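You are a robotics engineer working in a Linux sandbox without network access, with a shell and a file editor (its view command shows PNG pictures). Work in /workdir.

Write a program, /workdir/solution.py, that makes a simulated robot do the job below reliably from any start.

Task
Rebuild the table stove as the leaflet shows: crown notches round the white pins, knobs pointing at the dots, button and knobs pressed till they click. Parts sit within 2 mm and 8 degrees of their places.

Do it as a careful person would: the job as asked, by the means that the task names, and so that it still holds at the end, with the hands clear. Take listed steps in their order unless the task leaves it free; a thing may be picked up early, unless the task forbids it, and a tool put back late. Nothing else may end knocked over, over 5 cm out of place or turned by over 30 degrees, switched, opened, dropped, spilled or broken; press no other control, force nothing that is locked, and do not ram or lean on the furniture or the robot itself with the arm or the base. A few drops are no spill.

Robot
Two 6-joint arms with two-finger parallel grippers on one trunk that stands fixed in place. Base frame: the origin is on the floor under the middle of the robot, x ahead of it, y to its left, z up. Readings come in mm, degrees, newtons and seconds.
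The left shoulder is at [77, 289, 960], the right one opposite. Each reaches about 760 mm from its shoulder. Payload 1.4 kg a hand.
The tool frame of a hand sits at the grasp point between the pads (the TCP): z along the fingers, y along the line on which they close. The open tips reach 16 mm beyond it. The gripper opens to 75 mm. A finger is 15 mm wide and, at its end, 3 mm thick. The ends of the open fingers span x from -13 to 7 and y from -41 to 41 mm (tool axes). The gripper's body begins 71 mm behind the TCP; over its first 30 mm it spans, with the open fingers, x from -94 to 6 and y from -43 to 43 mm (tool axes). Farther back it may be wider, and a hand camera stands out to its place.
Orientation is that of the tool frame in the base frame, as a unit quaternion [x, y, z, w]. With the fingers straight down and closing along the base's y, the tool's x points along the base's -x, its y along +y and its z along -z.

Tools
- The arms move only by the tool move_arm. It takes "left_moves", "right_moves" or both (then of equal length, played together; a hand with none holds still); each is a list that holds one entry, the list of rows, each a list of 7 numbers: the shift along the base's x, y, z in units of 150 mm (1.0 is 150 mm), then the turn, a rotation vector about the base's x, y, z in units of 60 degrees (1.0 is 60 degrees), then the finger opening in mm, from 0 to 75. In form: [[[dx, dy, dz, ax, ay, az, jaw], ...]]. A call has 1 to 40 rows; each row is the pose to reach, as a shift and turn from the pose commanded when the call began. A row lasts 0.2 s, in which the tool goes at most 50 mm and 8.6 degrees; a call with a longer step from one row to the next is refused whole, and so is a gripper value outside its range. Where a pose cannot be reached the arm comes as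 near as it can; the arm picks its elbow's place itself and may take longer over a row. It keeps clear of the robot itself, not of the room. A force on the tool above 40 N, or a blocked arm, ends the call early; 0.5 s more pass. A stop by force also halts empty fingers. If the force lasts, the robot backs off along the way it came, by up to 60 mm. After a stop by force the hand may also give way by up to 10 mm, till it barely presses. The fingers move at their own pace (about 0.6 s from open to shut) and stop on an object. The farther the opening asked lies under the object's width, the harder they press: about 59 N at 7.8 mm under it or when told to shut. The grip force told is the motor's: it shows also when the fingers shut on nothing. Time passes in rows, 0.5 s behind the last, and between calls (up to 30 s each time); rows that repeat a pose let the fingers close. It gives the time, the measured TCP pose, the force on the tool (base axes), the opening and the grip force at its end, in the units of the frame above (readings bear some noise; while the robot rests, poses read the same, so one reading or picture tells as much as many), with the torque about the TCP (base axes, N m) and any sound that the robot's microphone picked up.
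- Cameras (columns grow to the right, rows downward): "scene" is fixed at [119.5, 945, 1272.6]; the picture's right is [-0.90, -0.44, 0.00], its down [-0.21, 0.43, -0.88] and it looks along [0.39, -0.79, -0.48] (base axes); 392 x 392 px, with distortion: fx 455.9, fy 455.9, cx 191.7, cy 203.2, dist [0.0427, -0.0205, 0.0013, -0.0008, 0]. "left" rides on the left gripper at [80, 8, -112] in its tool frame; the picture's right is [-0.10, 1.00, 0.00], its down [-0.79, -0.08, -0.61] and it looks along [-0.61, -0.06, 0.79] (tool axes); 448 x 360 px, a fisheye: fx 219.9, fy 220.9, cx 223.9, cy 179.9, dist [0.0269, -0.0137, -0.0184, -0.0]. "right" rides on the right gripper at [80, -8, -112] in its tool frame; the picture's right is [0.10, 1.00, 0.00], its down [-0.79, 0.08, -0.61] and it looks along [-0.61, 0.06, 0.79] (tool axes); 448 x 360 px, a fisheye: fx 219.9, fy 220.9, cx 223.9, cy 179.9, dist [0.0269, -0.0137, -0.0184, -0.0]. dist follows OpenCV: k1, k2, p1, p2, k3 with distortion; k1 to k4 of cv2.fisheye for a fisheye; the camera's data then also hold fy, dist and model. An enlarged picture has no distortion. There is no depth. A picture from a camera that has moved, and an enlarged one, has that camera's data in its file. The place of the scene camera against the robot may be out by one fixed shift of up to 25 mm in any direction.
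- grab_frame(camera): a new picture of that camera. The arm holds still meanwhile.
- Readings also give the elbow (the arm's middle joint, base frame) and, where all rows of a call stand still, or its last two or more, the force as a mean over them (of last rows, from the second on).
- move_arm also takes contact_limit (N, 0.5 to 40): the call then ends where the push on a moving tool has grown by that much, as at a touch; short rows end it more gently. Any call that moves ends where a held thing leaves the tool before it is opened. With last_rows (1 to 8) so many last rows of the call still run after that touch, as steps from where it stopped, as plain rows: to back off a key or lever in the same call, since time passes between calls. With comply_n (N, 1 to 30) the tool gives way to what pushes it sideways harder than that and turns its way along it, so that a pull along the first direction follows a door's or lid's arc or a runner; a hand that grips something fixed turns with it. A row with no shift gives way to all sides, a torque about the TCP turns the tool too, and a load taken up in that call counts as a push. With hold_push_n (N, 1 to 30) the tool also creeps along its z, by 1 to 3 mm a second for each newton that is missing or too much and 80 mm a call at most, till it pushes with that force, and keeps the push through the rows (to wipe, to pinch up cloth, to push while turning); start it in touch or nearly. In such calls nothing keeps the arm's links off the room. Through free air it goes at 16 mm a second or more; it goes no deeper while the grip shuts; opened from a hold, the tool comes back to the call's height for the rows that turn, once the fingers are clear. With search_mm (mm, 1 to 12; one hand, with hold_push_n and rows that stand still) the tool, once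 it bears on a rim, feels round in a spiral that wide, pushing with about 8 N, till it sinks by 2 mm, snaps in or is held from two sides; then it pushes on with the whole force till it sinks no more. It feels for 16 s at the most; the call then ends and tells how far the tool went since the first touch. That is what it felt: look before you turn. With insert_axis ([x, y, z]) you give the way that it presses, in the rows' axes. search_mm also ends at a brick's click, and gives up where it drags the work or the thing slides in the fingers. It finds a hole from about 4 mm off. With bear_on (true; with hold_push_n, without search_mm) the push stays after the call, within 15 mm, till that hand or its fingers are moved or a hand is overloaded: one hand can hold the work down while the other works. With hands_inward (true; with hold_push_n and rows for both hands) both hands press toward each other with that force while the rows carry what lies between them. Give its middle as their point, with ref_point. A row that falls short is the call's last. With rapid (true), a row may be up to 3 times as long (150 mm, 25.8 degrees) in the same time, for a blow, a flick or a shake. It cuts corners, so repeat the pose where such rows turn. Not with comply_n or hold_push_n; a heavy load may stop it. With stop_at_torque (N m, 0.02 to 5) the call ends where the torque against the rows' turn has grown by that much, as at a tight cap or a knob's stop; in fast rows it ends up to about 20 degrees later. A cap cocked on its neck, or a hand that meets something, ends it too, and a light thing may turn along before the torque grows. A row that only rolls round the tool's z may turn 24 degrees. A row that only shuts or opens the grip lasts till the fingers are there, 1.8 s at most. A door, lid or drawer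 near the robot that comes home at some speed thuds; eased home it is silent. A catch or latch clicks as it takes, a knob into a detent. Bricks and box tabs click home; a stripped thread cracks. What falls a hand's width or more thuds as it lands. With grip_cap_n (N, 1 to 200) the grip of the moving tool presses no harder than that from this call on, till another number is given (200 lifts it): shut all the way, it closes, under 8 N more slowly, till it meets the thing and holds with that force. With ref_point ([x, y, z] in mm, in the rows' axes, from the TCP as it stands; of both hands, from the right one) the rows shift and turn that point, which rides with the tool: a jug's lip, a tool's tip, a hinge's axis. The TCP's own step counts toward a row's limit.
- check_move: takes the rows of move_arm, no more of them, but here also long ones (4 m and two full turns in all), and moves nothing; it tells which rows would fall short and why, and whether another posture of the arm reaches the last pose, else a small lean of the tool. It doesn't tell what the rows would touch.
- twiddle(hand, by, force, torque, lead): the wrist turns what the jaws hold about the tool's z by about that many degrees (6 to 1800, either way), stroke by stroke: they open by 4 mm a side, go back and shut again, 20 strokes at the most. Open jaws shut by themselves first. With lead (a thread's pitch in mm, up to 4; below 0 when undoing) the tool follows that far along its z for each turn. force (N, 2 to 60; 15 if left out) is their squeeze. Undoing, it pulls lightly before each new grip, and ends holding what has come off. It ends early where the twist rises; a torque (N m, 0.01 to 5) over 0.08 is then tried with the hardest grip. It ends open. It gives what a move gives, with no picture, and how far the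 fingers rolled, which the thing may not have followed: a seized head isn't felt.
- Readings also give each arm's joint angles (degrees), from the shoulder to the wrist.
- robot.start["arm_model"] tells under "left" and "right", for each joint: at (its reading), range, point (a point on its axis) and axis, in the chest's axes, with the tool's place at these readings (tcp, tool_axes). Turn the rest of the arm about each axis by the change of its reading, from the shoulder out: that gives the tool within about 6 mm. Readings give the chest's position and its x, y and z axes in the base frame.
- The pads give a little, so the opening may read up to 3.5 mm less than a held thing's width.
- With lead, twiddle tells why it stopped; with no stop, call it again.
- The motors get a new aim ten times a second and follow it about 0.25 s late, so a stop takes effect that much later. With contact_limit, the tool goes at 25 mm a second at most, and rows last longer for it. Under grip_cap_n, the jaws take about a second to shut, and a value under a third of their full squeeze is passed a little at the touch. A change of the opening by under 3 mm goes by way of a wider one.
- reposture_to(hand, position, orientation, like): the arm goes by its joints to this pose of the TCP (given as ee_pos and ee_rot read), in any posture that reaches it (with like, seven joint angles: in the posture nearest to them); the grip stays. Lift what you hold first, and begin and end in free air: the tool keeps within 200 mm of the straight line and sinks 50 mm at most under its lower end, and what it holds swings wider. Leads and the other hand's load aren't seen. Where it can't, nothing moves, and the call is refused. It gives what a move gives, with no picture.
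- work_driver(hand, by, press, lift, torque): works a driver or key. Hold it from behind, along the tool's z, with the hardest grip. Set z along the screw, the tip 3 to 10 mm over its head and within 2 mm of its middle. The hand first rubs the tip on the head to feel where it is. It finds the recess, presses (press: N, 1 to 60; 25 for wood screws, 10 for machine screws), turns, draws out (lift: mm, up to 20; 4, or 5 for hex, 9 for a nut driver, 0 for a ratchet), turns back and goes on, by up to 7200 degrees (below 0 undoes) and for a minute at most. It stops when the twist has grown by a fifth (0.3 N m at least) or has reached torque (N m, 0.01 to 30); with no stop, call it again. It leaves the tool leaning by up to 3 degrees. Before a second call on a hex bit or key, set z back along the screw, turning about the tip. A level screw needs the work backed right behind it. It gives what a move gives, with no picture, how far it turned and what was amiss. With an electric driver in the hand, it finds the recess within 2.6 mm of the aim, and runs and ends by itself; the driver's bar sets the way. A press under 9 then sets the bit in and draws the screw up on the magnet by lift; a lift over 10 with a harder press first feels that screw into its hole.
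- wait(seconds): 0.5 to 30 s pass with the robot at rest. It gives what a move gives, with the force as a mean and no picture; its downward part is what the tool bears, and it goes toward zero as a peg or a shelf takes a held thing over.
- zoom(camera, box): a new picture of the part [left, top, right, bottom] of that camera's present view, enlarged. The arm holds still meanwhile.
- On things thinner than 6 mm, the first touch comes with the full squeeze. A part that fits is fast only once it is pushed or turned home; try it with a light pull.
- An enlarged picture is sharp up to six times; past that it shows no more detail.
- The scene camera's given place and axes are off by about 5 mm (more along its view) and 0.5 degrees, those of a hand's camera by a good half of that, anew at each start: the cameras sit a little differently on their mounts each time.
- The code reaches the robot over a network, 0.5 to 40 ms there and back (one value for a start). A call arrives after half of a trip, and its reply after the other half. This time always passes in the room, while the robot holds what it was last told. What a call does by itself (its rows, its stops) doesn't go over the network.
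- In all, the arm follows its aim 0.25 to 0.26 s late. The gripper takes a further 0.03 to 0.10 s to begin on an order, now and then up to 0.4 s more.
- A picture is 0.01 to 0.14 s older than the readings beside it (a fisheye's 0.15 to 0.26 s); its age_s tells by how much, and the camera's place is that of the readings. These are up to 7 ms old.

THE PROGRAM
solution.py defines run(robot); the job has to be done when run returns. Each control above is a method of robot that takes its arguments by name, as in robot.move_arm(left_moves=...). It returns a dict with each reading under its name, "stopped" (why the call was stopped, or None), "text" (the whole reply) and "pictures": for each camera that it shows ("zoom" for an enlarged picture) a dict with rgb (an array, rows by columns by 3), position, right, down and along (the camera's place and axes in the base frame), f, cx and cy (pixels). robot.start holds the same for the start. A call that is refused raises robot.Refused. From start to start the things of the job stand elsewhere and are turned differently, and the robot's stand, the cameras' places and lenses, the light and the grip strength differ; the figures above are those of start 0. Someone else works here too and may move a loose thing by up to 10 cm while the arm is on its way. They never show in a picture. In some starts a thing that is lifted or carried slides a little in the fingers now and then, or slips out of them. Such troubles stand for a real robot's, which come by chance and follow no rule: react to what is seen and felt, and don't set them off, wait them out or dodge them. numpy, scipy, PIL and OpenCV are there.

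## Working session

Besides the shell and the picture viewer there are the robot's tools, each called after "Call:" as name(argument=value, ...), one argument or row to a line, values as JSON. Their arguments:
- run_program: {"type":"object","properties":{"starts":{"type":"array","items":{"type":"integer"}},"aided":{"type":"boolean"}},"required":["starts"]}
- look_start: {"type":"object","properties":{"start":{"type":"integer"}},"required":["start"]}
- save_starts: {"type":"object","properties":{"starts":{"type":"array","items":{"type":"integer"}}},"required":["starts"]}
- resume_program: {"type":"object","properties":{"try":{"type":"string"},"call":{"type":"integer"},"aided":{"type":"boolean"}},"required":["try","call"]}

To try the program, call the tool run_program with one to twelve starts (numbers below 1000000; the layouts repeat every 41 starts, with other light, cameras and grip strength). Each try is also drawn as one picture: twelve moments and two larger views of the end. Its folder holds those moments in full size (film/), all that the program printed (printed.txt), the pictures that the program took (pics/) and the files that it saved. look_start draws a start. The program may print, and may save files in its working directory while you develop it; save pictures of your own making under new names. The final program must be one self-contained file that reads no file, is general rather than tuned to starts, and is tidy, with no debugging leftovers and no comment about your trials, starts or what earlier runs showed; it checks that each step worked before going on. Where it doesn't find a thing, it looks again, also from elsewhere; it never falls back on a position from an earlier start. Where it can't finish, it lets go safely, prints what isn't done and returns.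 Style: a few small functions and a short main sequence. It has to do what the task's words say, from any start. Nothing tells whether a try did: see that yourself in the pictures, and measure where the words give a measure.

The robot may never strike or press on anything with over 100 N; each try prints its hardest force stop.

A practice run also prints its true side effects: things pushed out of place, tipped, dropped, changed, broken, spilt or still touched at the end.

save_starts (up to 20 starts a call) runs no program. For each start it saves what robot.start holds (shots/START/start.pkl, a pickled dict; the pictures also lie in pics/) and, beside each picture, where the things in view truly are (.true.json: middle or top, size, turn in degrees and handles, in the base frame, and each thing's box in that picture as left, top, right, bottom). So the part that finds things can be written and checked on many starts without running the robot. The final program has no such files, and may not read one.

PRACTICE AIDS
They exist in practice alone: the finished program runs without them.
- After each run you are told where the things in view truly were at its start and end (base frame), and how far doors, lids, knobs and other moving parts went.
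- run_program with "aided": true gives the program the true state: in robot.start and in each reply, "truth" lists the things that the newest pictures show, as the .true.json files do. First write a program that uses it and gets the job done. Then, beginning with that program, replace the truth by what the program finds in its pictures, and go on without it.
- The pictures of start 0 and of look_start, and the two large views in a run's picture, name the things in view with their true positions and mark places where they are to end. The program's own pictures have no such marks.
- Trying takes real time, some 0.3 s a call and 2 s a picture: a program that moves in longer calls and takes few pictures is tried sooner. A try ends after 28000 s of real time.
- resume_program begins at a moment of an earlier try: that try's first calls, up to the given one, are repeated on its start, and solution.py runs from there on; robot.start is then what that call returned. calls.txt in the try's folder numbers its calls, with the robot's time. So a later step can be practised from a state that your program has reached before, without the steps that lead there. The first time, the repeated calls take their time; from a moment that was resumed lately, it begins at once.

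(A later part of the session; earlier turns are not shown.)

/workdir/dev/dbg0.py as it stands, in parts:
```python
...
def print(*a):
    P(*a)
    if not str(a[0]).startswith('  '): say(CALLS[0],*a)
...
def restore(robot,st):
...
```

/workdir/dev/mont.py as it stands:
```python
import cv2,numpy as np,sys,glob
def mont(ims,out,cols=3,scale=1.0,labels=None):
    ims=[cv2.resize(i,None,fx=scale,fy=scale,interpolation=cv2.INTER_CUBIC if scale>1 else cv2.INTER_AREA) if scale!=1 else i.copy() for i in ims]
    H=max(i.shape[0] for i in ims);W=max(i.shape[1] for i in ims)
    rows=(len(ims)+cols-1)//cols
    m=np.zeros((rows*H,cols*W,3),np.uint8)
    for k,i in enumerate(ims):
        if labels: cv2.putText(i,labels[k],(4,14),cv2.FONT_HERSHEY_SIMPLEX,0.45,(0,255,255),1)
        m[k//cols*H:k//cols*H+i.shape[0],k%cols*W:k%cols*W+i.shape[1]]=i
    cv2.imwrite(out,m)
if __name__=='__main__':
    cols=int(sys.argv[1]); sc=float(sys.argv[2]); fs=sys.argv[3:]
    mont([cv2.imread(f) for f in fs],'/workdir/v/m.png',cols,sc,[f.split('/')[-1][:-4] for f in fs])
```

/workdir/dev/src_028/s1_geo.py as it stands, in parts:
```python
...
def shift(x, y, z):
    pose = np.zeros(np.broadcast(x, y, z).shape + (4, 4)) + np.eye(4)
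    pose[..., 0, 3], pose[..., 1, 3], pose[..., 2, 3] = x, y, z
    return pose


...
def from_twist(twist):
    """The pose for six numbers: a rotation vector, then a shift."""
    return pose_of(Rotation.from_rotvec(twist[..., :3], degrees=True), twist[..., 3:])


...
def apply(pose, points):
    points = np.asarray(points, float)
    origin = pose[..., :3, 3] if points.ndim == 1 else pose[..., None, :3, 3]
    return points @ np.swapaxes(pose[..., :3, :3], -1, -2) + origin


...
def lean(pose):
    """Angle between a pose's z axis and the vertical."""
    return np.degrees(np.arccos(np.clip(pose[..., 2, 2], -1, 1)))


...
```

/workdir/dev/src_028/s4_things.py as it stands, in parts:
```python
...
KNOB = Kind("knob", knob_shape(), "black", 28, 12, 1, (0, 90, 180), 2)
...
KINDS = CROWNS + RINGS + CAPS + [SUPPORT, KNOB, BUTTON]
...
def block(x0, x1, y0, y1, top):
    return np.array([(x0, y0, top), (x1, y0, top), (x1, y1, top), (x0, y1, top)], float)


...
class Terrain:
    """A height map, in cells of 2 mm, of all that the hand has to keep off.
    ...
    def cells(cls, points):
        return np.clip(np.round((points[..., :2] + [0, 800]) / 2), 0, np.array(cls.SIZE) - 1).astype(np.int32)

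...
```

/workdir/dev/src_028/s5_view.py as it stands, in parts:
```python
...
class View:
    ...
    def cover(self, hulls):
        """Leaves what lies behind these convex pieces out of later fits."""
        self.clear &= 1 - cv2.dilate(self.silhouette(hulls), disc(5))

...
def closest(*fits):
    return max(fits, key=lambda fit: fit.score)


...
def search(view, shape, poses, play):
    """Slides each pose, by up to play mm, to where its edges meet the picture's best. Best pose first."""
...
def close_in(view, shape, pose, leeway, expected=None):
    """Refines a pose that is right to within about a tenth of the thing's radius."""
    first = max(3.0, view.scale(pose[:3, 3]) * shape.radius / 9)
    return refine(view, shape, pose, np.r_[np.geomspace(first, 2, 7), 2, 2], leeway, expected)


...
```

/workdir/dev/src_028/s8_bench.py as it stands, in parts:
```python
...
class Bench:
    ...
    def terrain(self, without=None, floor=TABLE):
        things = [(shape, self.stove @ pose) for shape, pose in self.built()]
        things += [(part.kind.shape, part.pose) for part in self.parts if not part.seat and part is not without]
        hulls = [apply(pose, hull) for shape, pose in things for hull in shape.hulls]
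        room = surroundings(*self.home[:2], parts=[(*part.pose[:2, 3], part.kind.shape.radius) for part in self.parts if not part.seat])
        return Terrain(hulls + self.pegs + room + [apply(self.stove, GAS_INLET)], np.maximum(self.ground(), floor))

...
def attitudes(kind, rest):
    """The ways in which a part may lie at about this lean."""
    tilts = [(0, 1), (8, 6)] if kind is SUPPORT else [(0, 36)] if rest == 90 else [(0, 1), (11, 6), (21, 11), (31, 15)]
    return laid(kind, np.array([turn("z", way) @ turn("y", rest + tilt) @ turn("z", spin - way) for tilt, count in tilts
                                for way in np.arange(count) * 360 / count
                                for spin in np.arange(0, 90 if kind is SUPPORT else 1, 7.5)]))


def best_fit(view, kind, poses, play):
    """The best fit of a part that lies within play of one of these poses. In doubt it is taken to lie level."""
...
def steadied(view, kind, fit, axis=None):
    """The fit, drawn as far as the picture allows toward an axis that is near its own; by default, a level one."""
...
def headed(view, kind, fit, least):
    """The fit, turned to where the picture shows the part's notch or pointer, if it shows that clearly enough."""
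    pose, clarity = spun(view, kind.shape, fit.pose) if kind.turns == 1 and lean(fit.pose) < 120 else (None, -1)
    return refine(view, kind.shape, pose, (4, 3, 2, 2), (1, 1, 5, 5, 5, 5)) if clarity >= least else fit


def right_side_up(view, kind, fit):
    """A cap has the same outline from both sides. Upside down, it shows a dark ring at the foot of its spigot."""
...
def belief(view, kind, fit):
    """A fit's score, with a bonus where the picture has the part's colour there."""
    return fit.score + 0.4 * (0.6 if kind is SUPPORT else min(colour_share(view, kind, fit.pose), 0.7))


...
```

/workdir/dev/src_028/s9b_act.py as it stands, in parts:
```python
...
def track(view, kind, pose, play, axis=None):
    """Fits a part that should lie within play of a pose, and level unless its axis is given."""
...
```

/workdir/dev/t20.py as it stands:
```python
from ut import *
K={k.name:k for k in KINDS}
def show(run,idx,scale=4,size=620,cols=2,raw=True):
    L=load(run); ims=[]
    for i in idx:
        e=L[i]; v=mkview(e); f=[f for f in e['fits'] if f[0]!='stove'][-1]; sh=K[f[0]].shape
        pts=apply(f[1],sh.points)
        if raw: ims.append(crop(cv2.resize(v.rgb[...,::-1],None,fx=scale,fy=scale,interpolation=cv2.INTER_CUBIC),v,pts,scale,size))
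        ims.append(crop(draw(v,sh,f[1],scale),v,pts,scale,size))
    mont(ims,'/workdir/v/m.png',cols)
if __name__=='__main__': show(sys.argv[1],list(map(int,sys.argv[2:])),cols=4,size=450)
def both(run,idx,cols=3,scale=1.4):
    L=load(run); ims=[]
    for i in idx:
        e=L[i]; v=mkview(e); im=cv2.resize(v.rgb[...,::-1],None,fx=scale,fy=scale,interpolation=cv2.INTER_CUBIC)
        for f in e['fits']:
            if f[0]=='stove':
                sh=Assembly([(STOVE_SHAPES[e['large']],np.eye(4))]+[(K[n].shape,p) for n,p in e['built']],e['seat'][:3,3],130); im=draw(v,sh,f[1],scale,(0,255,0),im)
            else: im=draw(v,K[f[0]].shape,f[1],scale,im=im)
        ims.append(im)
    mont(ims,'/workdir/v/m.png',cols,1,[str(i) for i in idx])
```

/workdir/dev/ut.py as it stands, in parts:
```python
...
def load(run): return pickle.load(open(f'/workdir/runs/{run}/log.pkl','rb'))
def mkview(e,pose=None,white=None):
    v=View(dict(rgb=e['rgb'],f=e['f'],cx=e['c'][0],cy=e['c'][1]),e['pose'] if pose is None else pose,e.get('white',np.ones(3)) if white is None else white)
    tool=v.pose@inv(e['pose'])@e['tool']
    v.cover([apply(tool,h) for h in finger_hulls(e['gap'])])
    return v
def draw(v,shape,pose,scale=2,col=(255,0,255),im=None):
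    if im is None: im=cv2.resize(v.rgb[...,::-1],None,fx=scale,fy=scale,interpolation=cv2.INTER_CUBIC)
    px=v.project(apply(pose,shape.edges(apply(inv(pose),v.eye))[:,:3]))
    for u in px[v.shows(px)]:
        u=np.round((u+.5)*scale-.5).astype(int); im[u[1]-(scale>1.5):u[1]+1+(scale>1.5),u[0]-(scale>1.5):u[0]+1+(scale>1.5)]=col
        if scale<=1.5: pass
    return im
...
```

```bash
cd /workdir; sed -n 70,87p runs/028_start46/all.txt | cut -c1-150; cd dev; python - <<'E'
import re,glob,numpy as np
from collections import defaultdict
np.set_printoptions(precision=1,suppress=True,linewidth=170)
R=defaultdict(list)
for f in sorted(glob.glob('/workdir/runs/02[678]_start*/all.txt')):
    L=open(f).read().split('\n')
    for i,l in enumerate(L):
        m=re.search(r'LEG seat (.*?) (left|right)',l)
        if m: k=m[1].split()[-1]
        m=re.search(r'insert (\S+) calls \d+ \[(.*?)\]',l)
        if m and m[1]=='1':
            v=np.array(m[2].split(),float); R[k].append((np.hypot(*v[:2]),v[2]))
            if np.hypot(*v[:2])>2.3: print(f.split('/')[-2],k,l.strip()[:70],[x.split('seated?')[1] for x in L[i:i+7] if 'seated?' in x])
for k,v in R.items(): v=np.array(v); print(k,len(v),'lateral',np.percentile(v[:,0],[50,90,99,100]),'z',np.percentile(v[:,1],[1,50,90,99,100]))
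E
python -c "
from t20 import *
both('028_start46',[94,95,96,97,98,99],scale=1.3)"
```

```text
 256  473   v87 misplacement 0.81 [-0.6  0.2 -0.   1.6 -2.8  0.3]
 257  473   v88 stove 0.83 [-0.2  0.  -0.1 -0.1 -1.2  0.7]
 257  473   seated? small flame ring [0.03 0.   0.19 0.04 0.28]
 257  473 LEG seat large flame ring left cost 1.1 tilt 15 off 0 [423. -99. 748.] -> [402. 332. 825.]
 260  482   v90 measure_loose 0.73 [-0.6 -0.   0.   0.4 -3.7  4.7]
 263  486   v91 measure_loose 0.78 [-0.  -0.  -0.  -0.4  0.4 -0.2]
 270  496   gap 41.2 off [-0.3  0.1 -0.2  0.4 -0.2  1.4]
 272  500   v92 measure_held 0.79 [-0.  -0.2 -0.   0.8  1.9  0.5]
 273  500   v93 stove 0.86 [ 0.2  0.1  0.  -1.3 -0.   0.1]
 277  504   v94 measure_held 0.82 [ 0.1  0.   0.  -0.   0.   0. ]
 278  504   v95 stove 0.86 [ 0.1  0.1  0.1 -1.7  0.5 -0.1]
 281  507   v96 measure_held 0.82 [-0. -0.  0. -0. -0.  0.]
 282  507   v97 stove 0.86 [ 0.1  0.1 -0.2 -1.5 -1.4 -0.1]
 286  513   insert 1 calls 1 [ 1.5 -3.6  1.3] F [-2.2  1.8 10. ]
 287  514   press True calls 1 [ 1.6 -3.5  2.2] F [-0.2  1.3  4.4]
 290  517   v98 misplacement 0.52 [ 6.  -1.7  0.   0.  -1.7  1.1]
 291  517   v99 stove 0.78 [ 0.2  0.2 -0.2 -0.4 -0.9 -0. ]
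 291  517   seated? large flame ring [0.73 0.   2.29 1.05 0.68]
026_start21 ring 313  652   insert 1 calls 1 [ 1.2 -2.3 -0.5] F [0.6 2.  4.5] [' small flame ring [0.08 0.   0.16 0.09 0.47]']
027_start42 button 520  942   insert 1 calls 1 [ 0.1 -2.9  2.5] F [-0.2  1.   0.3] [' button [0.12 0.   0.23 0.2  0.38]']
027_start44 cap 402  689   insert 1 calls 1 [ 1.1  3.  -1.1] F [-1.9 -1.4  0.2] [' small cap [0.04 0.   0.46 0.12 0.28]']
027_start44 knob 606  965   insert 1 calls 1 [1.3 2.8 2.1] F [ 0.7  0.1 -0.1] [' knob [0.13 0.07 0.06 0.17 0.32]']
027_start44 button 657 1031   insert 1 calls 1 [0.3 3.2 2.5] F [0.3 0.8 1.2] [' button [0.04 0.   0.13 0.15 0.59]']
027_start50 knob 592  974   insert 1 calls 1 [ 2.7 -2.   4.2] F [-0.1 -0.5  1. ] [' knob [0.08 0.02 0.1  0.05 0.35]']
027_start53 crown 214  443   insert 1 calls 1 [-0.2  2.6  5.6] F [-1.8 -1.  -1.4] [' small crown [0.02 0.02 0.24 0.13 0.21]']
027_start57 knob 561  928   insert 1 calls 1 [ 2.  -4.1  4. ] F [0.4 0.5 0.3] [' knob [0.08 0.02 0.09 0.18 0.28]']
027_start57 button 592  979   insert 1 calls 1 [ 1.2 -2.1  6.7] F [ 0.1 -0.3  1. ] [' button [0.12 0.   0.13 0.27 0.4 ]']
027_start68 knob 475  797   insert 1 calls 1 [ 3.  -0.5  2.9] F [-0.7  0.3  1. ] [' knob [0.07 0.02 0.08 0.05 0.48]']
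028_start109 button 667 1103   insert 1 calls 1 [-2.9  0.2  2.9] F [ 0.5 -1.1  0.5] [' button [1.96 0.   0.55 0.23 0.23]']
028_start46 ring 286  513   insert 1 calls 1 [ 1.5 -3.6  1.3] F [-2.2  1.8 10. ] [' large flame ring [0.73 0.   2.29 1.05 0.68]']
028_start49 crown 210  416   insert 1 calls 1 [2.2 1.1 5.1] F [ 0.2 -0.1 -0.8] [' large crown [0.02 0.   0.18 0.05 0.28]']
028_start55 knob 717 1126   insert 1 calls 1 [0.4 2.4 2.8] F [-0.2  0.   0.4] [' knob [0.09 0.05 0.02 0.   0.37]']
028_start58 ring 287  526   insert 1 calls 1 [ 1.2  2.1 -0.5] F [-2.  -2.1  1.8] [' small flame ring [0.06 0.   0.32 0.01 0.39]']
028_start67 button 568  954   insert 1 calls 1 [-1.2 -2.3  3.3] F [-0.7 -1.   1.5] [' button [0.11 0.   0.12 0.05 0.45]']
crown 71 lateral [0.8 1.4 2.5 2.6] z [2.2 4.  5.6 7.6 8.4]
ring 68 lateral [0.9 1.7 3.  3.9] z [-2.2 -0.8  0.2  1.5  1.6]
cap 68 lateral [0.8 1.5 2.4 3.2] z [-2.2 -1.1 -0.3  1.3  1.5]
support 68 lateral [0.7 1.4 1.7 1.7] z [-2.6 -1.5 -1.  -0.1  0.1]
knob 57 lateral [0.8 1.9 3.9 4.6] z [0.4 2.  3.  4.8 5.6]
button 33 lateral [0.7 2.6 3.1 3.2] z [0.5 2.3 4.2 6.6 6.7]
```

View /workdir/v/m.png

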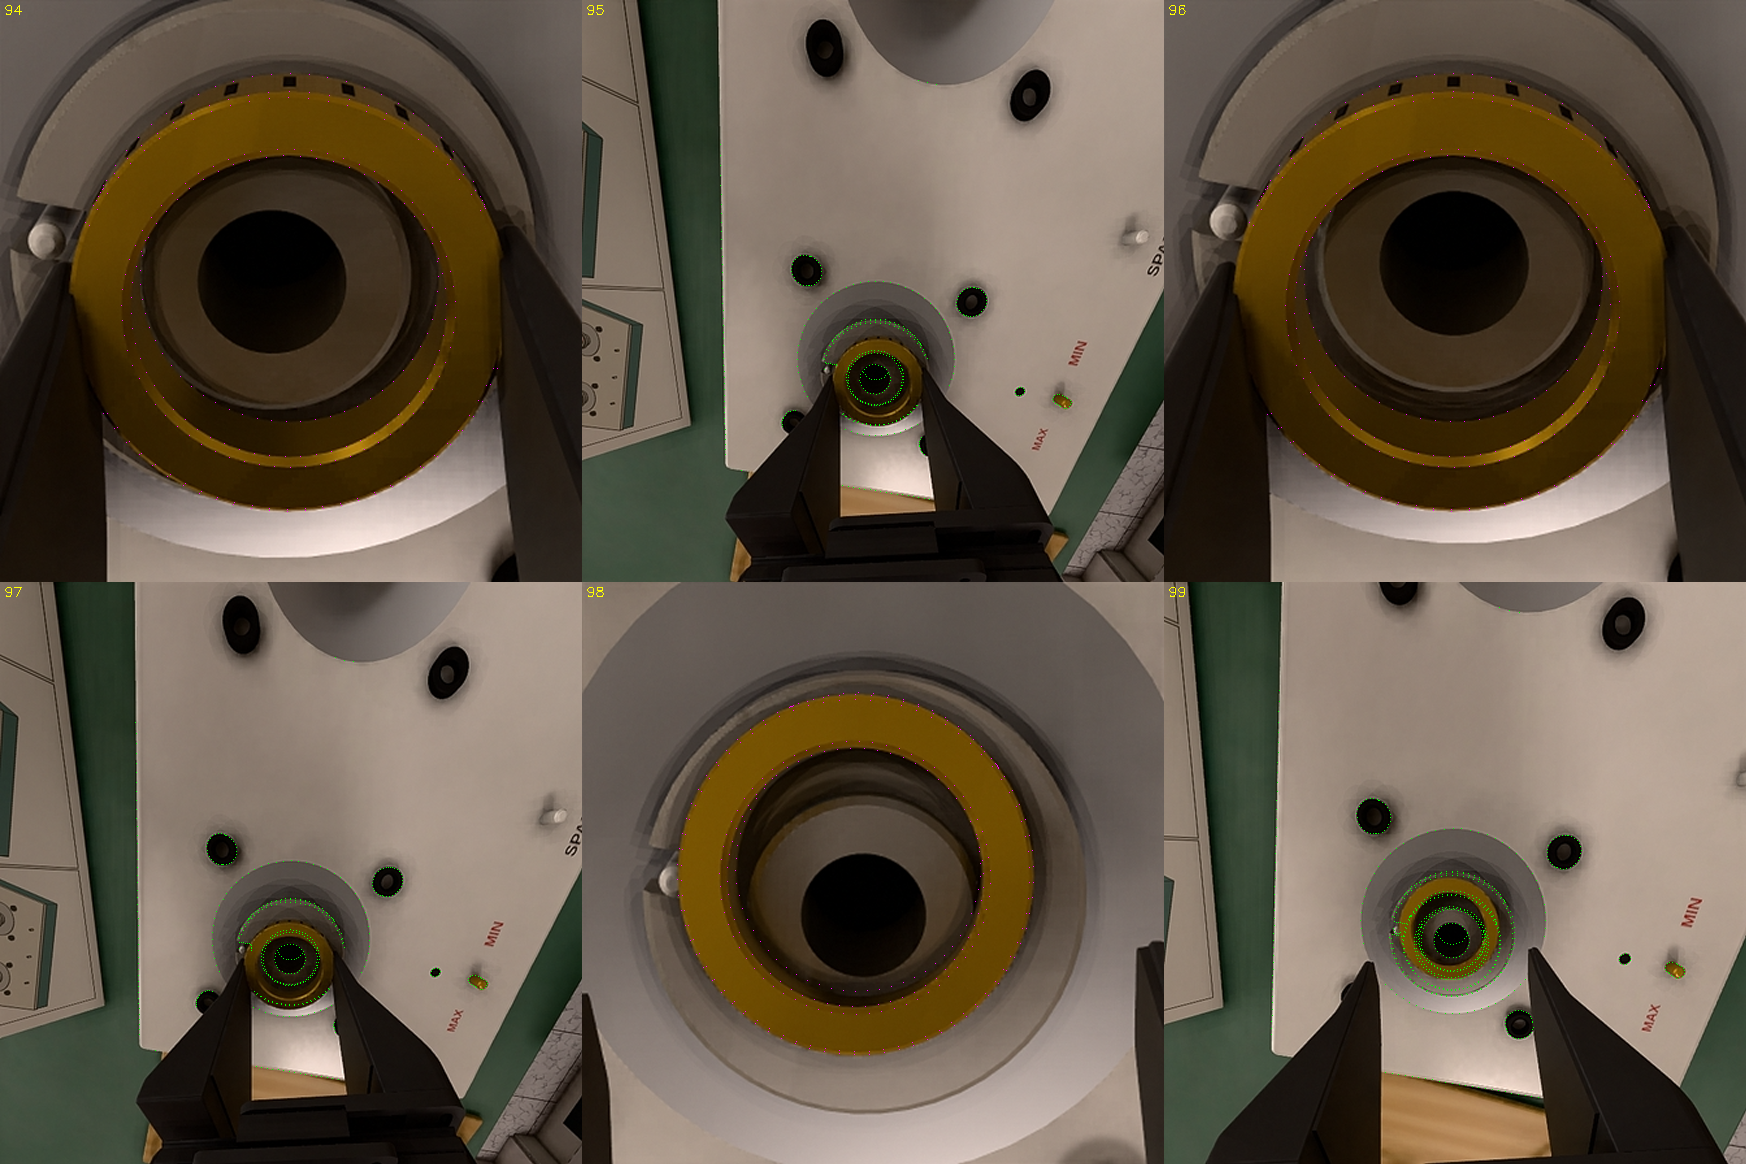

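```bash
cd /workdir/dev; cat > t68.py <<'E'
from ut import *
exec(open('dbg0.py').read().split("def restore")[1].split("@wrap")[0].join(["def restore",""]))
K={k.name:k for k in KINDS}
L=load(sys.argv[1]); ims=[]
for i in map(int,sys.argv[2:]):
    e=L[i]; b=restore(None,e['state']); view=mkview(e); spot=e['spot']; kinds=[K[n] for n in e['kinds']]
    top = min(b.terrain().widened[6][tuple(Terrain.cells(spot))], spot[2] + 45); print(i,spot,top)
    im=cv2.resize(view.rgb[...,::-1],None,fx=1.5,fy=1.5)
    for kind, height in product(kinds, [spot[2], top][:1 + (top > spot[2] + 15)]):
        for rest in kind.rests:
            fit = best_fit(view, kind, shift(*spot[:2], height) @ attitudes(kind, rest), 26)
            fit = right_side_up(view, kind, headed(view, kind, steadied(view, kind, fit), 0))
            print(' ',kind.name,height,rest,'%.2f seen %.2f belief %.2f'%(fit.score,fit.seen,belief(view,kind,fit)),fit.pose[:3,3].round(),'%.0f'%lean(fit.pose))
    ims.append(im)
mont(ims,'/workdir/v/m.png',2)
E
python t68.py 028_start46 105 137
```

```text
105 [402.22 331.53 802.07] 829.41754
  large flame ring 802.0675659179688 0 0.51 seen 1.00 belief 0.72 [406. 328. 828.] 13
  large flame ring 802.0675659179688 90 0.25 seen 1.00 belief 0.30 [416. 350. 823.] 91
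  large flame ring 829.41754 0 0.54 seen 1.00 belief 0.75 [404. 327. 828.] 3
  large flame ring 829.41754 90 0.22 seen 1.00 belief 0.29 [412. 345. 840.] 92
137 [402.   300.   802.07] 824.91754
  large flame ring 802.0675659179688 0 0.85 seen 1.00 belief 1.13 [404. 327. 828.] 8
  large flame ring 802.0675659179688 90 0.40 seen 1.00 belief 0.59 [415. 323. 836.] 90
  large flame ring 824.91754 0 0.85 seen 1.00 belief 1.13 [404. 327. 828.] 8
  large flame ring 824.91754 90 0.36 seen 1.00 belief 0.60 [389. 326. 843.] 91
```

View /workdir/v/m.png

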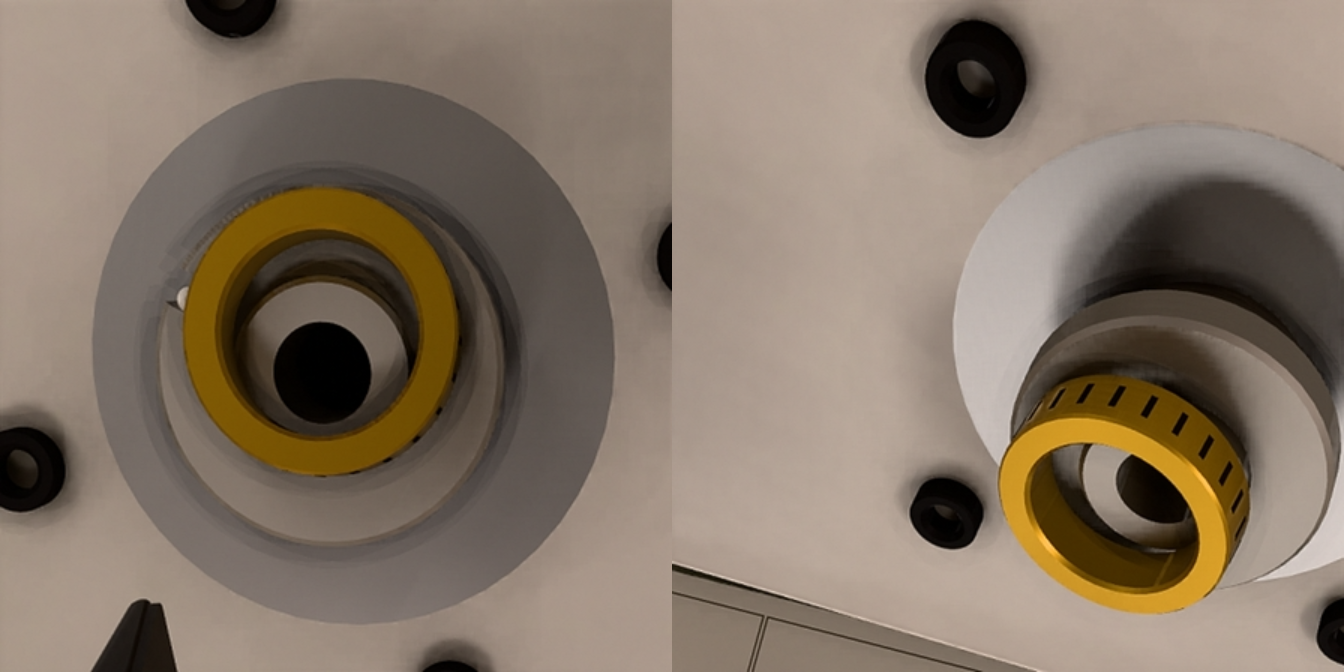

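```bash
cd /workdir; awk '$1>=665' runs/028_start109/all.txt | grep -v "stove 0\.\|seated?\|misplacement" | cut -c1-200 | head -90
```

```text
 666 1100   v223 measure_held 0.86 [-0. -0.  0.  0. -0. -0.]
 667 1103   insert 1 calls 1 [-2.9  0.2  2.9] F [ 0.5 -1.1  0.5]
 668 1104   move r {} [4.18 0.49] z 823.7 F [-1.4 -2.4  3.6] heard: snap
 669 1105   press True calls 2 [-2.9 -0.  -0.3] F [-0.9 -3.5 -0.7]
 673 1108 REVIEW
 695 1143   v239 shows_under 0.84 [ 0.2 -0.2 -0.   2.4  0.7  1.1]
 695 1143   brass 0.80 px 2373 facing 0.65
 697 1145   v240 shows_under 0.84 [-0.1  0.   0.   2.1 -2.3 -0.7]
 697 1145   brass 0.80 px 1480 facing 0.72
 697 1145   reviewed [0. 0. 0. 0. 0. 0.]
 697 1145 LEG turn knob left cost 25.4 tilt 105 off 0 [387. -25. 757.] -> [276. 550. 765.]
 700 1158   v242 measure_loose 0.32 [-1.   0.8  0.   2.4 -6.9 -1.5]
 702 1161 Trying again: the knob is not where it lay
 704 1164 v243 [386. -15. 740.] nothing
 712 1178 scan 3 views ['knob']
 714 1181 v248 [378. -12. 740.] knob 0.69 [386. -20. 750.] tilt 88;
 714 1181 LEG turn knob right cost 46.5 tilt 135 off 0 [386. -20. 750.] -> [ 294. -212.  765.]
 716 1191   v250 measure_loose 0.58 [-0.6 -0.2  0.   1.5 -2.3 -2.1]
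 717 1194   move r {'contact_limit': 16} [17.89  1.02] z 805.5 F [-1.  -4.2  4.7] stopped in row 6 (right hand): the force on the tool changed by as much as was asked; the commanded pose now lies on t
 718 1195   move r {'contact_limit': 16} [18.57  2.35] z 805.1 F [-1.2 -4.4  4.5] stopped in row 4 (right hand): the force on the tool changed by as much as was asked; the commanded pose now lies on t
 718 1195   lower short 18.5 [-0.7  2. ] F [-1.2 -4.4  4.5]
 720 1198 Trying again: the hand didn't get down to the knob
 722 1202 v251 [384. -11. 740.] knob 0.69 [389. -24. 757.] tilt 90;
 722 1202 LEG turn knob left cost 30.8 tilt 110 off 0 [389. -24. 757.] -> [276. 550. 765.]
 726 1218   v253 measure_loose 0.29 [  2.6  -0.8  -0.   -4.9 -13.1  -0.9]
 728 1221 Trying again: the knob is not where it lay
 730 1224 v254 [389. -13. 740.] nothing
 738 1238 scan 3 views ['knob']
 740 1242 v259 [376. -14. 740.] knob 0.67 [386. -20. 749.] tilt 88;
 740 1242 LEG turn knob left cost 47.9 tilt 90 off 0 [386. -20. 749.] -> [276. 550. 765.]
 743 1255   v261 measure_loose 0.38 [-1.2 -1.7  0.   8.8  1.1 -7.2]
 745 1258 Trying again: the knob is not where it lay
 747 1261 v262 [386.  -9. 740.] nothing
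 755 1274 scan 3 views ['knob']
 757 1278 v267 [390. -24. 740.] knob 0.73 [385. -24. 757.] tilt 88;
 757 1278 LEG turn knob right cost 32.4 tilt 110 off 5 [385. -24. 757.] -> [ 364. -190.  765.]
 760 1290   v269 measure_loose 0.45 [-7.2 -3.1 -0.  13.6 -6.5  0.4]
 760 1290 LEG turn knob left cost 31.0 tilt 115 off 0 [393. -23. 770.] -> [290. 536. 765.]
 764 1304   v271 measure_loose 0.26 [  2.8   2.3  -0.1 -12.3  -5.5  -0.8]
 766 1307 Trying again: the knob is not where it lay
 768 1311 v272 [393. -13. 740.] nothing
 776 1325 scan 3 views ['knob']
 778 1328 v277 [378. -12. 740.] knob 0.69 [386. -20. 749.] tilt 87;
 778 1328 LEG turn knob right cost 50.9 tilt 135 off 0 [386. -20. 749.] -> [ 294. -212.  765.]
 780 1338   v279 measure_loose 0.57 [-0.7 -0.1  0.   1.9 -2.3 -1.9]
 781 1340   move r {'contact_limit': 16} [19.88  0.64] z 808.5 F [-1.8 -3.6  3.6] stopped in row 5 (right hand): the force on the tool changed by as much as was asked; the commanded pose now lies on t
 782 1342   move r {'contact_limit': 16} [22.64  0.91] z 808.7 F [-0.8 -3.2  4.7] stopped in row 5 (right hand): the force on the tool changed by as much as was asked; the commanded pose now lies on t
 782 1342   lower short 22.4 [3.2 2.5] F [-0.8 -3.2  4.7]
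 784 1344 Trying again: the hand didn't get down to the knob
 786 1349 v280 [385. -11. 740.] knob 0.68 [390. -24. 757.] tilt 90;
 786 1349 LEG turn knob right cost 36.0 tilt 112 off 5 [390. -24. 757.] -> [ 364. -190.  765.]
 788 1362   move r {} [31.14 11.16] z 844.8 F [-3.7 -0.9 -0.7] right hand out of reach, approached as far as the arm can: row 16 (row 16: joint 4 at its end (1 is at the shoulder); short by 11.0 mm an
 789 1363   move r {} [38.15  6.73] z 852.1 F [-2.9 -1.3  0.2] right hand out of reach, approached as far as the arm can: row 3 (row 3: joint 4 at its end (1 is at the shoulder); short by 7.0 mm and 3
 790 1364   move r {} [44.46  6.85] z 858.1 F [ 1.4  0.9 -0.1] right hand out of reach, approached as far as the arm can: row 2 (row 2: joint 4 at its end (1 is at the shoulder); short by 10.0 mm and 
 792 1366   move r {} [22.97  0.3 ] z 859.6 F [ 1.9 -0.2 -0.5] right hand out of reach, approached as far as the arm can: row 1 (row 1: joint 4 at its end (1 is at the shoulder); short by 5.0 mm and 0
 792 1366 Trying again: the hand didn't get to the knob
 794 1370 v282 [389. -13. 740.] knob 0.70 [387. -20. 749.] tilt 88;
 794 1370 LEG turn knob left cost 53.7 tilt 95 off 0 [387. -20. 749.] -> [276. 550. 765.]
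 797 1383   v284 measure_loose 0.74 [-1.1 -1.1  0.   8.2  0.8 -3. ]
 799 1386   v285 measure_loose 0.71 [-0.3 -0.5  0.   0.1  0.9 -0.6]
 808 1398   gap 27.3 off [-0.1 -0.1  0.1  0.8 -0.3 -0.2]
 811 1406   v286 measure_held 0.58 [ 0.   0.2 -0.   0.9  0.6 -0.5]
 819 1420 v287 [280. 540. 748.] knob 0.75 [280. 553. 765.] tilt 90;
 819 1420 LEG turn knob left cost 15.5 tilt 55 off 0 [280. 553. 765.] -> [320. 302. 805.]
 821 1429   v289 measure_loose 0.81 [-0.4 -0.2 24.6  2.1  0.7 -1. ]
 821 1429 LEG turn knob left cost 15.6 tilt 55 off 0 [278. 553. 765.] -> [320. 302. 805.]
 823 1434   v291 measure_loose 0.80 [-0.  -0.2  0.1  0.9 -0.4 -0.5]
 826 1438   v292 measure_loose 0.81 [ 0.1  0.1 -0.2  0.6  0.9  0.9]
 831 1446   gap 27.1 off [-0.2  0.3 -0.1 -0.4 -0.3 -0.2]
 833 1450   v293 measure_held 0.78 [-0.1 -0.5  0.7  1.7 -0.3  1.9]
 840 1461 v294 [320. 300. 802.] knob 0.76 [326. 302. 802.] tilt 1;
 840 1461 LEG seat knob left cost 0.1 tilt 5 off 0 [326. 302. 802.] -> [328. 269. 803.]
 842 1466   v296 measure_loose 0.79 [-0.1  0.2  0.7  0.1 -1.4 -0.5]
 844 1469   v297 measure_loose 0.81 [-0.  -0.1 -0.1  0.8 -0.1 -0.7]
 849 1477   gap 27.2 off [ 0.1 -0.3  0.2  0.6 -0.3  0.4]
 852 1484   v298 measure_held 0.75 [ 0.1  0.2 -1.1  0.5  1.2 -0.3]
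 857 1488   v300 measure_held 0.74 [ 0.  -0.   0.1 -0.  -0.  -0.1]
 861 1494   insert 1 calls 1 [-0.3 -0.5  2.5] F [-0.6 -0.7  0.4]
 862 1496   move l {} [4.31 0.46] z 824.2 F [-1.5 -5.3 15.8] heard: snap
 863 1496   press True calls 2 [-0.2 -0.7 -0.7] F [ 0.1 -4.1  7.5]
 867 1500 REVIEW
 892 1542   v319 shows_under 0.82 [-0.   0.3 -0.   1.4  2.1 -1.2]
 892 1542   brass 0.96 px 950 facing 0.77
 894 1544   v320 shows_under 0.86 [-0.4  0.1 -0.   1.5 -2.2  0.7]
 894 1544   brass 0.69 px 1312 facing 0.74
 894 1544   reviewed [0. 0. 0. 0. 0. 0.]
 895 1549 The stove is rebuilt.
 895 1549 END calls 895 pics 285 real 2782 cpu 301
```

```bash
cd /workdir/dev; python -c "
from t20 import *
import t20
L=load('028_start109'); ims=[]
for i in (242,243,248,250,251,261,269,284):
    e=L[i]; v=mkview(e); im=cv2.resize(v.rgb[...,::-1],None,fx=1,fy=1)
    im=np.clip(255*(im/255.)**0.6,0,255).astype(np.uint8)
    for f in e['fits'][-1:]: im=draw(v,K[f[0]].shape,f[1],1,im=im); print(i,f[1][:3,2].round(2),apply(f[1],KNOB.shape.middle).round(1),'%.2f'%f[2],v.eye.round())
    ims.append(im)
mont(ims,'/workdir/v/m.png',4,1,[str(i) for i in (242,243,248,250,251,261,269,284)])
for i,e in enumerate(L[:80]):
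    for f in e.get('fits',[]):
        if f[0]=='knob' and lean(f[1])>50: print(i,f[1][:3,2].round(2),apply(f[1],KNOB.shape.middle).round(1),'%.2f'%f[2],e['pose'][:3,3].round())
"
```

```text
242 [-0.03  1.    0.02] [384.9 -16.8 764.3] 0.32 [300.  23. 936.]
248 [-0.06  1.    0.04] [385.6  -9.1 750. ] 0.69 [ 344.  -54. 1055.]
250 [-0.05  1.    0.04] [384.3 -11.3 752.2] 0.58 [ 401. -148.  831.]
251 [-0.05  1.    0.  ] [388.5 -13.4 757. ] 0.69 [ 382.   14. 1059.]
261 [-0.05  1.    0.01] [390.7 -16.5 756.6] 0.38 [385.  67. 933.]
269 [-0.04  0.99 -0.1 ] [392.9 -12.7 768.6] 0.45 [485.  20. 930.]
284 [-0.05  1.    0.02] [390.  -12.1 756.5] 0.74 [380.  54. 938.]
75 [-0.05  1.    0.03] [386.3 -15.  757.3] 0.72 [ 357. -164. 1035.]
```

View /workdir/v/m.png

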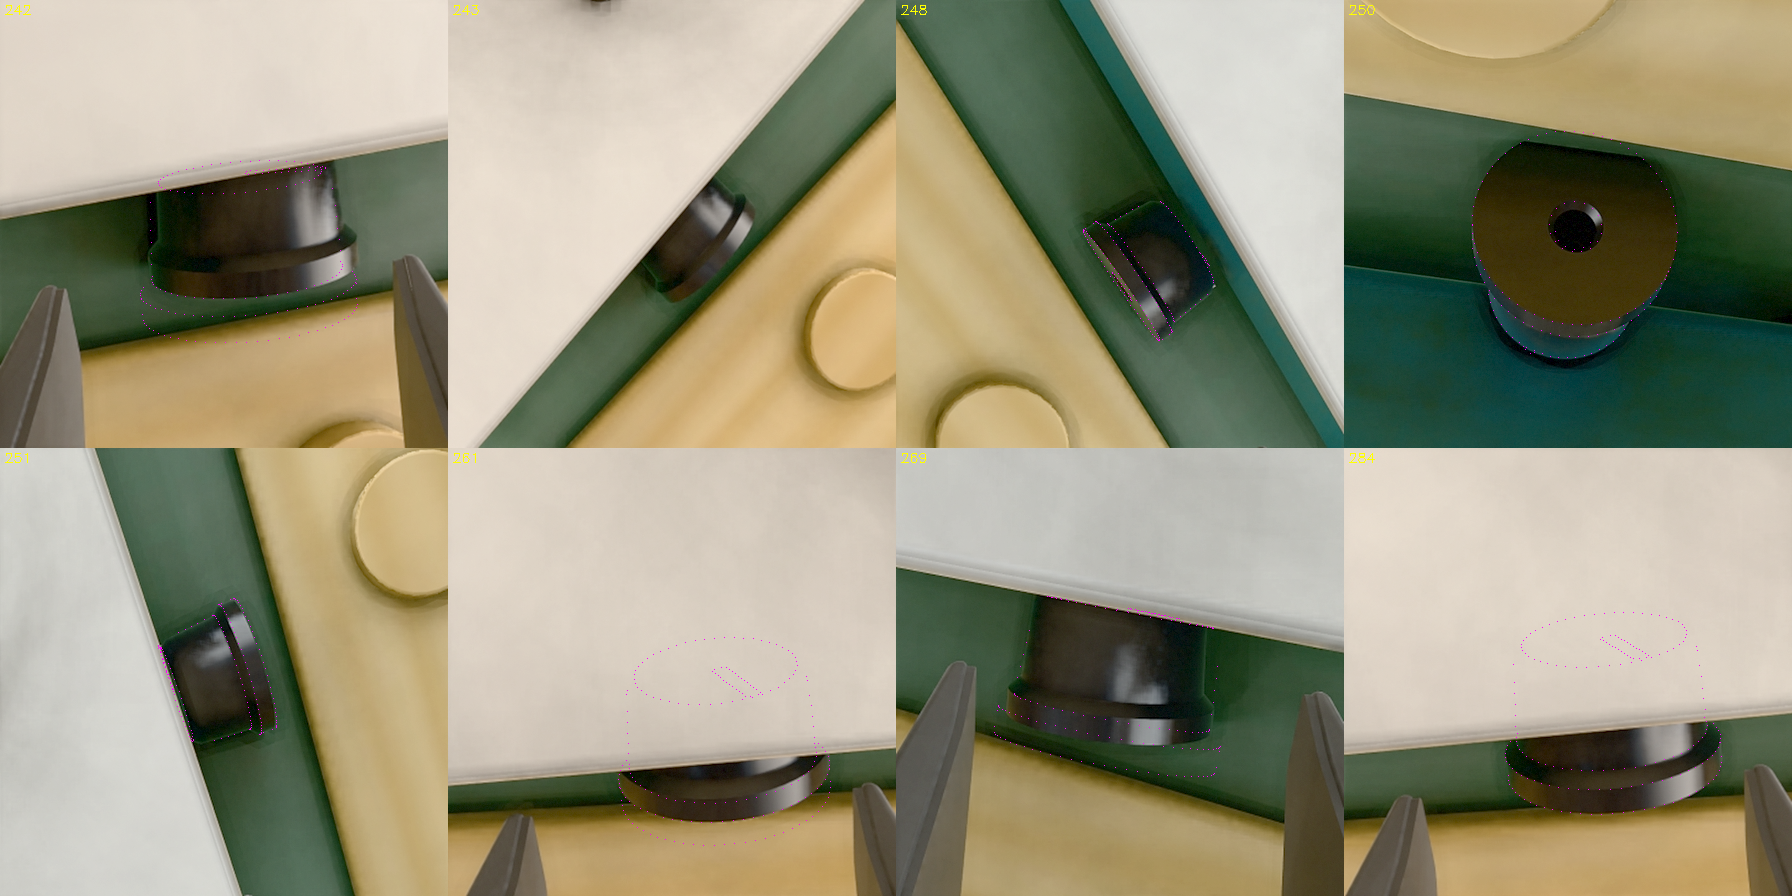

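```bash
cd /workdir/dev; cat > t69.py <<'E'
from ut import *
K={k.name:k for k in KINDS}
L=load('028_start109'); st=[e for e in L if e['kind']=='state'][-1]['stove']
for i in (242,250,253,261,269,271,279,284,285):
    e=L[i]; out='%d'%i
    for m in (0,2,4,6):
        v=mkview(e); v.cover([apply(st,block(-148-m,92+m,-180-m,180+m,0))])
        f=track(v,KNOB,e['prior'],14); out+='  | %.2f %.2f %s'%(f.score,belief(v,KNOB,f),apply(f.pose,KNOB.shape.middle).round())
    print(out)
E
python t69.py
```

```text
242  | 0.32 0.54 [385. -17. 764.]  | 0.20 0.47 [387. -16. 758.]  | 0.20 0.45 [388. -16. 757.]  | 0.21 0.44 [388. -16. 757.]
250  | 0.58 0.72 [384. -11. 752.]  | 0.58 0.72 [384. -11. 752.]  | 0.58 0.72 [384. -11. 752.]  | 0.58 0.72 [384. -11. 752.]
253  | 0.29 0.53 [383. -15. 770.]  | 0.25 0.53 [387. -13. 760.]  | 0.34 0.52 [379. -21. 761.]  | 0.33 0.47 [382. -26. 750.]
261  | 0.38 0.56 [391. -16. 757.]  | 0.39 0.58 [391. -17. 756.]  | 0.36 0.51 [391. -18. 754.]  | 0.19 0.27 [389. -24. 748.]
269  | 0.45 0.73 [393. -13. 769.]  | 0.31 0.59 [383. -15. 754.]  | 0.31 0.59 [383. -15. 753.]  | 0.30 0.58 [383. -15. 753.]
271  | 0.26 0.53 [380. -14. 767.]  | 0.15 0.35 [394. -13. 767.]  | 0.33 0.57 [385. -20. 765.]  | 0.16 0.36 [394. -13. 767.]
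279  | 0.57 0.71 [385. -11. 752.]  | 0.57 0.71 [385. -11. 752.]  | 0.57 0.71 [385. -11. 752.]  | 0.57 0.71 [385. -11. 752.]
284  | 0.74 0.99 [390. -12. 756.]  | 0.76 1.04 [390. -13. 756.]  | 0.28 0.52 [391. -15. 754.]  | 0.27 0.49 [390. -18. 749.]
285  | 0.71 0.94 [391. -13. 756.]  | 0.79 1.07 [391. -13. 756.]  | 0.87 1.12 [391. -12. 756.]  | 0.95 1.20 [391. -13. 755.]
```

```bash
cd /workdir/dev; cat > t70.py <<'E'
from ut import *
L=load('028_start109'); st=[e for e in L if e['kind']=='state'][-1]['stove']; true=L[284]['fits'][0][1]; ims=[]
for i in (242,253,261,269,271):
    e=L[i]; v=mkview(e); m=2; v.cover([apply(st,block(-148-m,92+m,-180-m,180+m,0))])
    fs=[close_in(v,KNOB.shape,shift(x,y,0)@true,(4,4,.03,3,3,3)) for x in (-3,0,3) for y in (-3,0,3)]; f=closest(*fs)
    tilts = from_twist(np.array([(a, b, 0, 0, 0, 0) for a in (0, -9, 9) for b in (0, -9, 9)], float))
    R=search(v,KNOB.shape,e['prior']@tilts,14); R0=search(v,KNOB.shape,f.pose[None],14)
    print(i,'true %.2f'%f.score,apply(f.pose,KNOB.shape.middle).round(1),'n good',sum(g.score>0.55 for g in fs),'prior',apply(e['prior'],KNOB.shape.middle).round(1),'search',[(apply(r,KNOB.shape.middle)).round()[:2].tolist() for r in R[:5]],'from true',apply(R0[0],KNOB.shape.middle).round(1))
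    im=np.clip(255*(v.rgb[...,::-1]/255.)**0.6,0,255).astype(np.uint8); ims.append(draw(v,KNOB.shape,R[0],1,im=im.copy()))
    ims.append(cv2.cvtColor((np.max(v.ridges,0)*255).astype(np.uint8),cv2.COLOR_GRAY2BGR))
mont(ims[:8],'/workdir/v/m.png',4)
E
python t70.py
```

```text
242 true 0.68 [390.3 -12.6 755.7] n good 2 prior [386.3 -15.  757.3] search [[388.0, -21.0], [391.0, -21.0], [376.0, -22.0], [376.0, -21.0], [379.0, -22.0]] from true [376.7 -21.2 755.7]
253 true 0.72 [390.9 -12.1 755.2] n good 2 prior [388.5 -13.4 757. ] search [[393.0, -19.0], [387.0, -19.0], [390.0, -19.0], [380.0, -19.0], [390.0, -19.0]] from true [392.1 -17.4 755.2]
261 true 0.81 [390.6 -12.8 756.1] n good 5 prior [385.6  -9.3 749.8] search [[391.0, -21.0], [390.0, -21.0], [391.0, -19.0], [392.0, -20.0], [391.0, -17.0]] from true [390.5 -15.6 756.1]
269 true 0.65 [383.3 -11.7 753.8] n good 1 prior [384.7 -13.1 757.3] search [[383.0, -22.0], [388.0, -20.0], [384.0, -19.0], [387.0, -18.0], [382.0, -18.0]] from true [384.6 -18.1 753.8]
271 true 0.62 [390.5 -11.8 757.2] n good 2 prior [392.9 -12.7 768.6] search [[383.0, -19.0], [385.0, -20.0], [383.0, -17.0], [380.0, -16.0], [386.0, -17.0]] from true [392.3 -18.4 757.2]
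```

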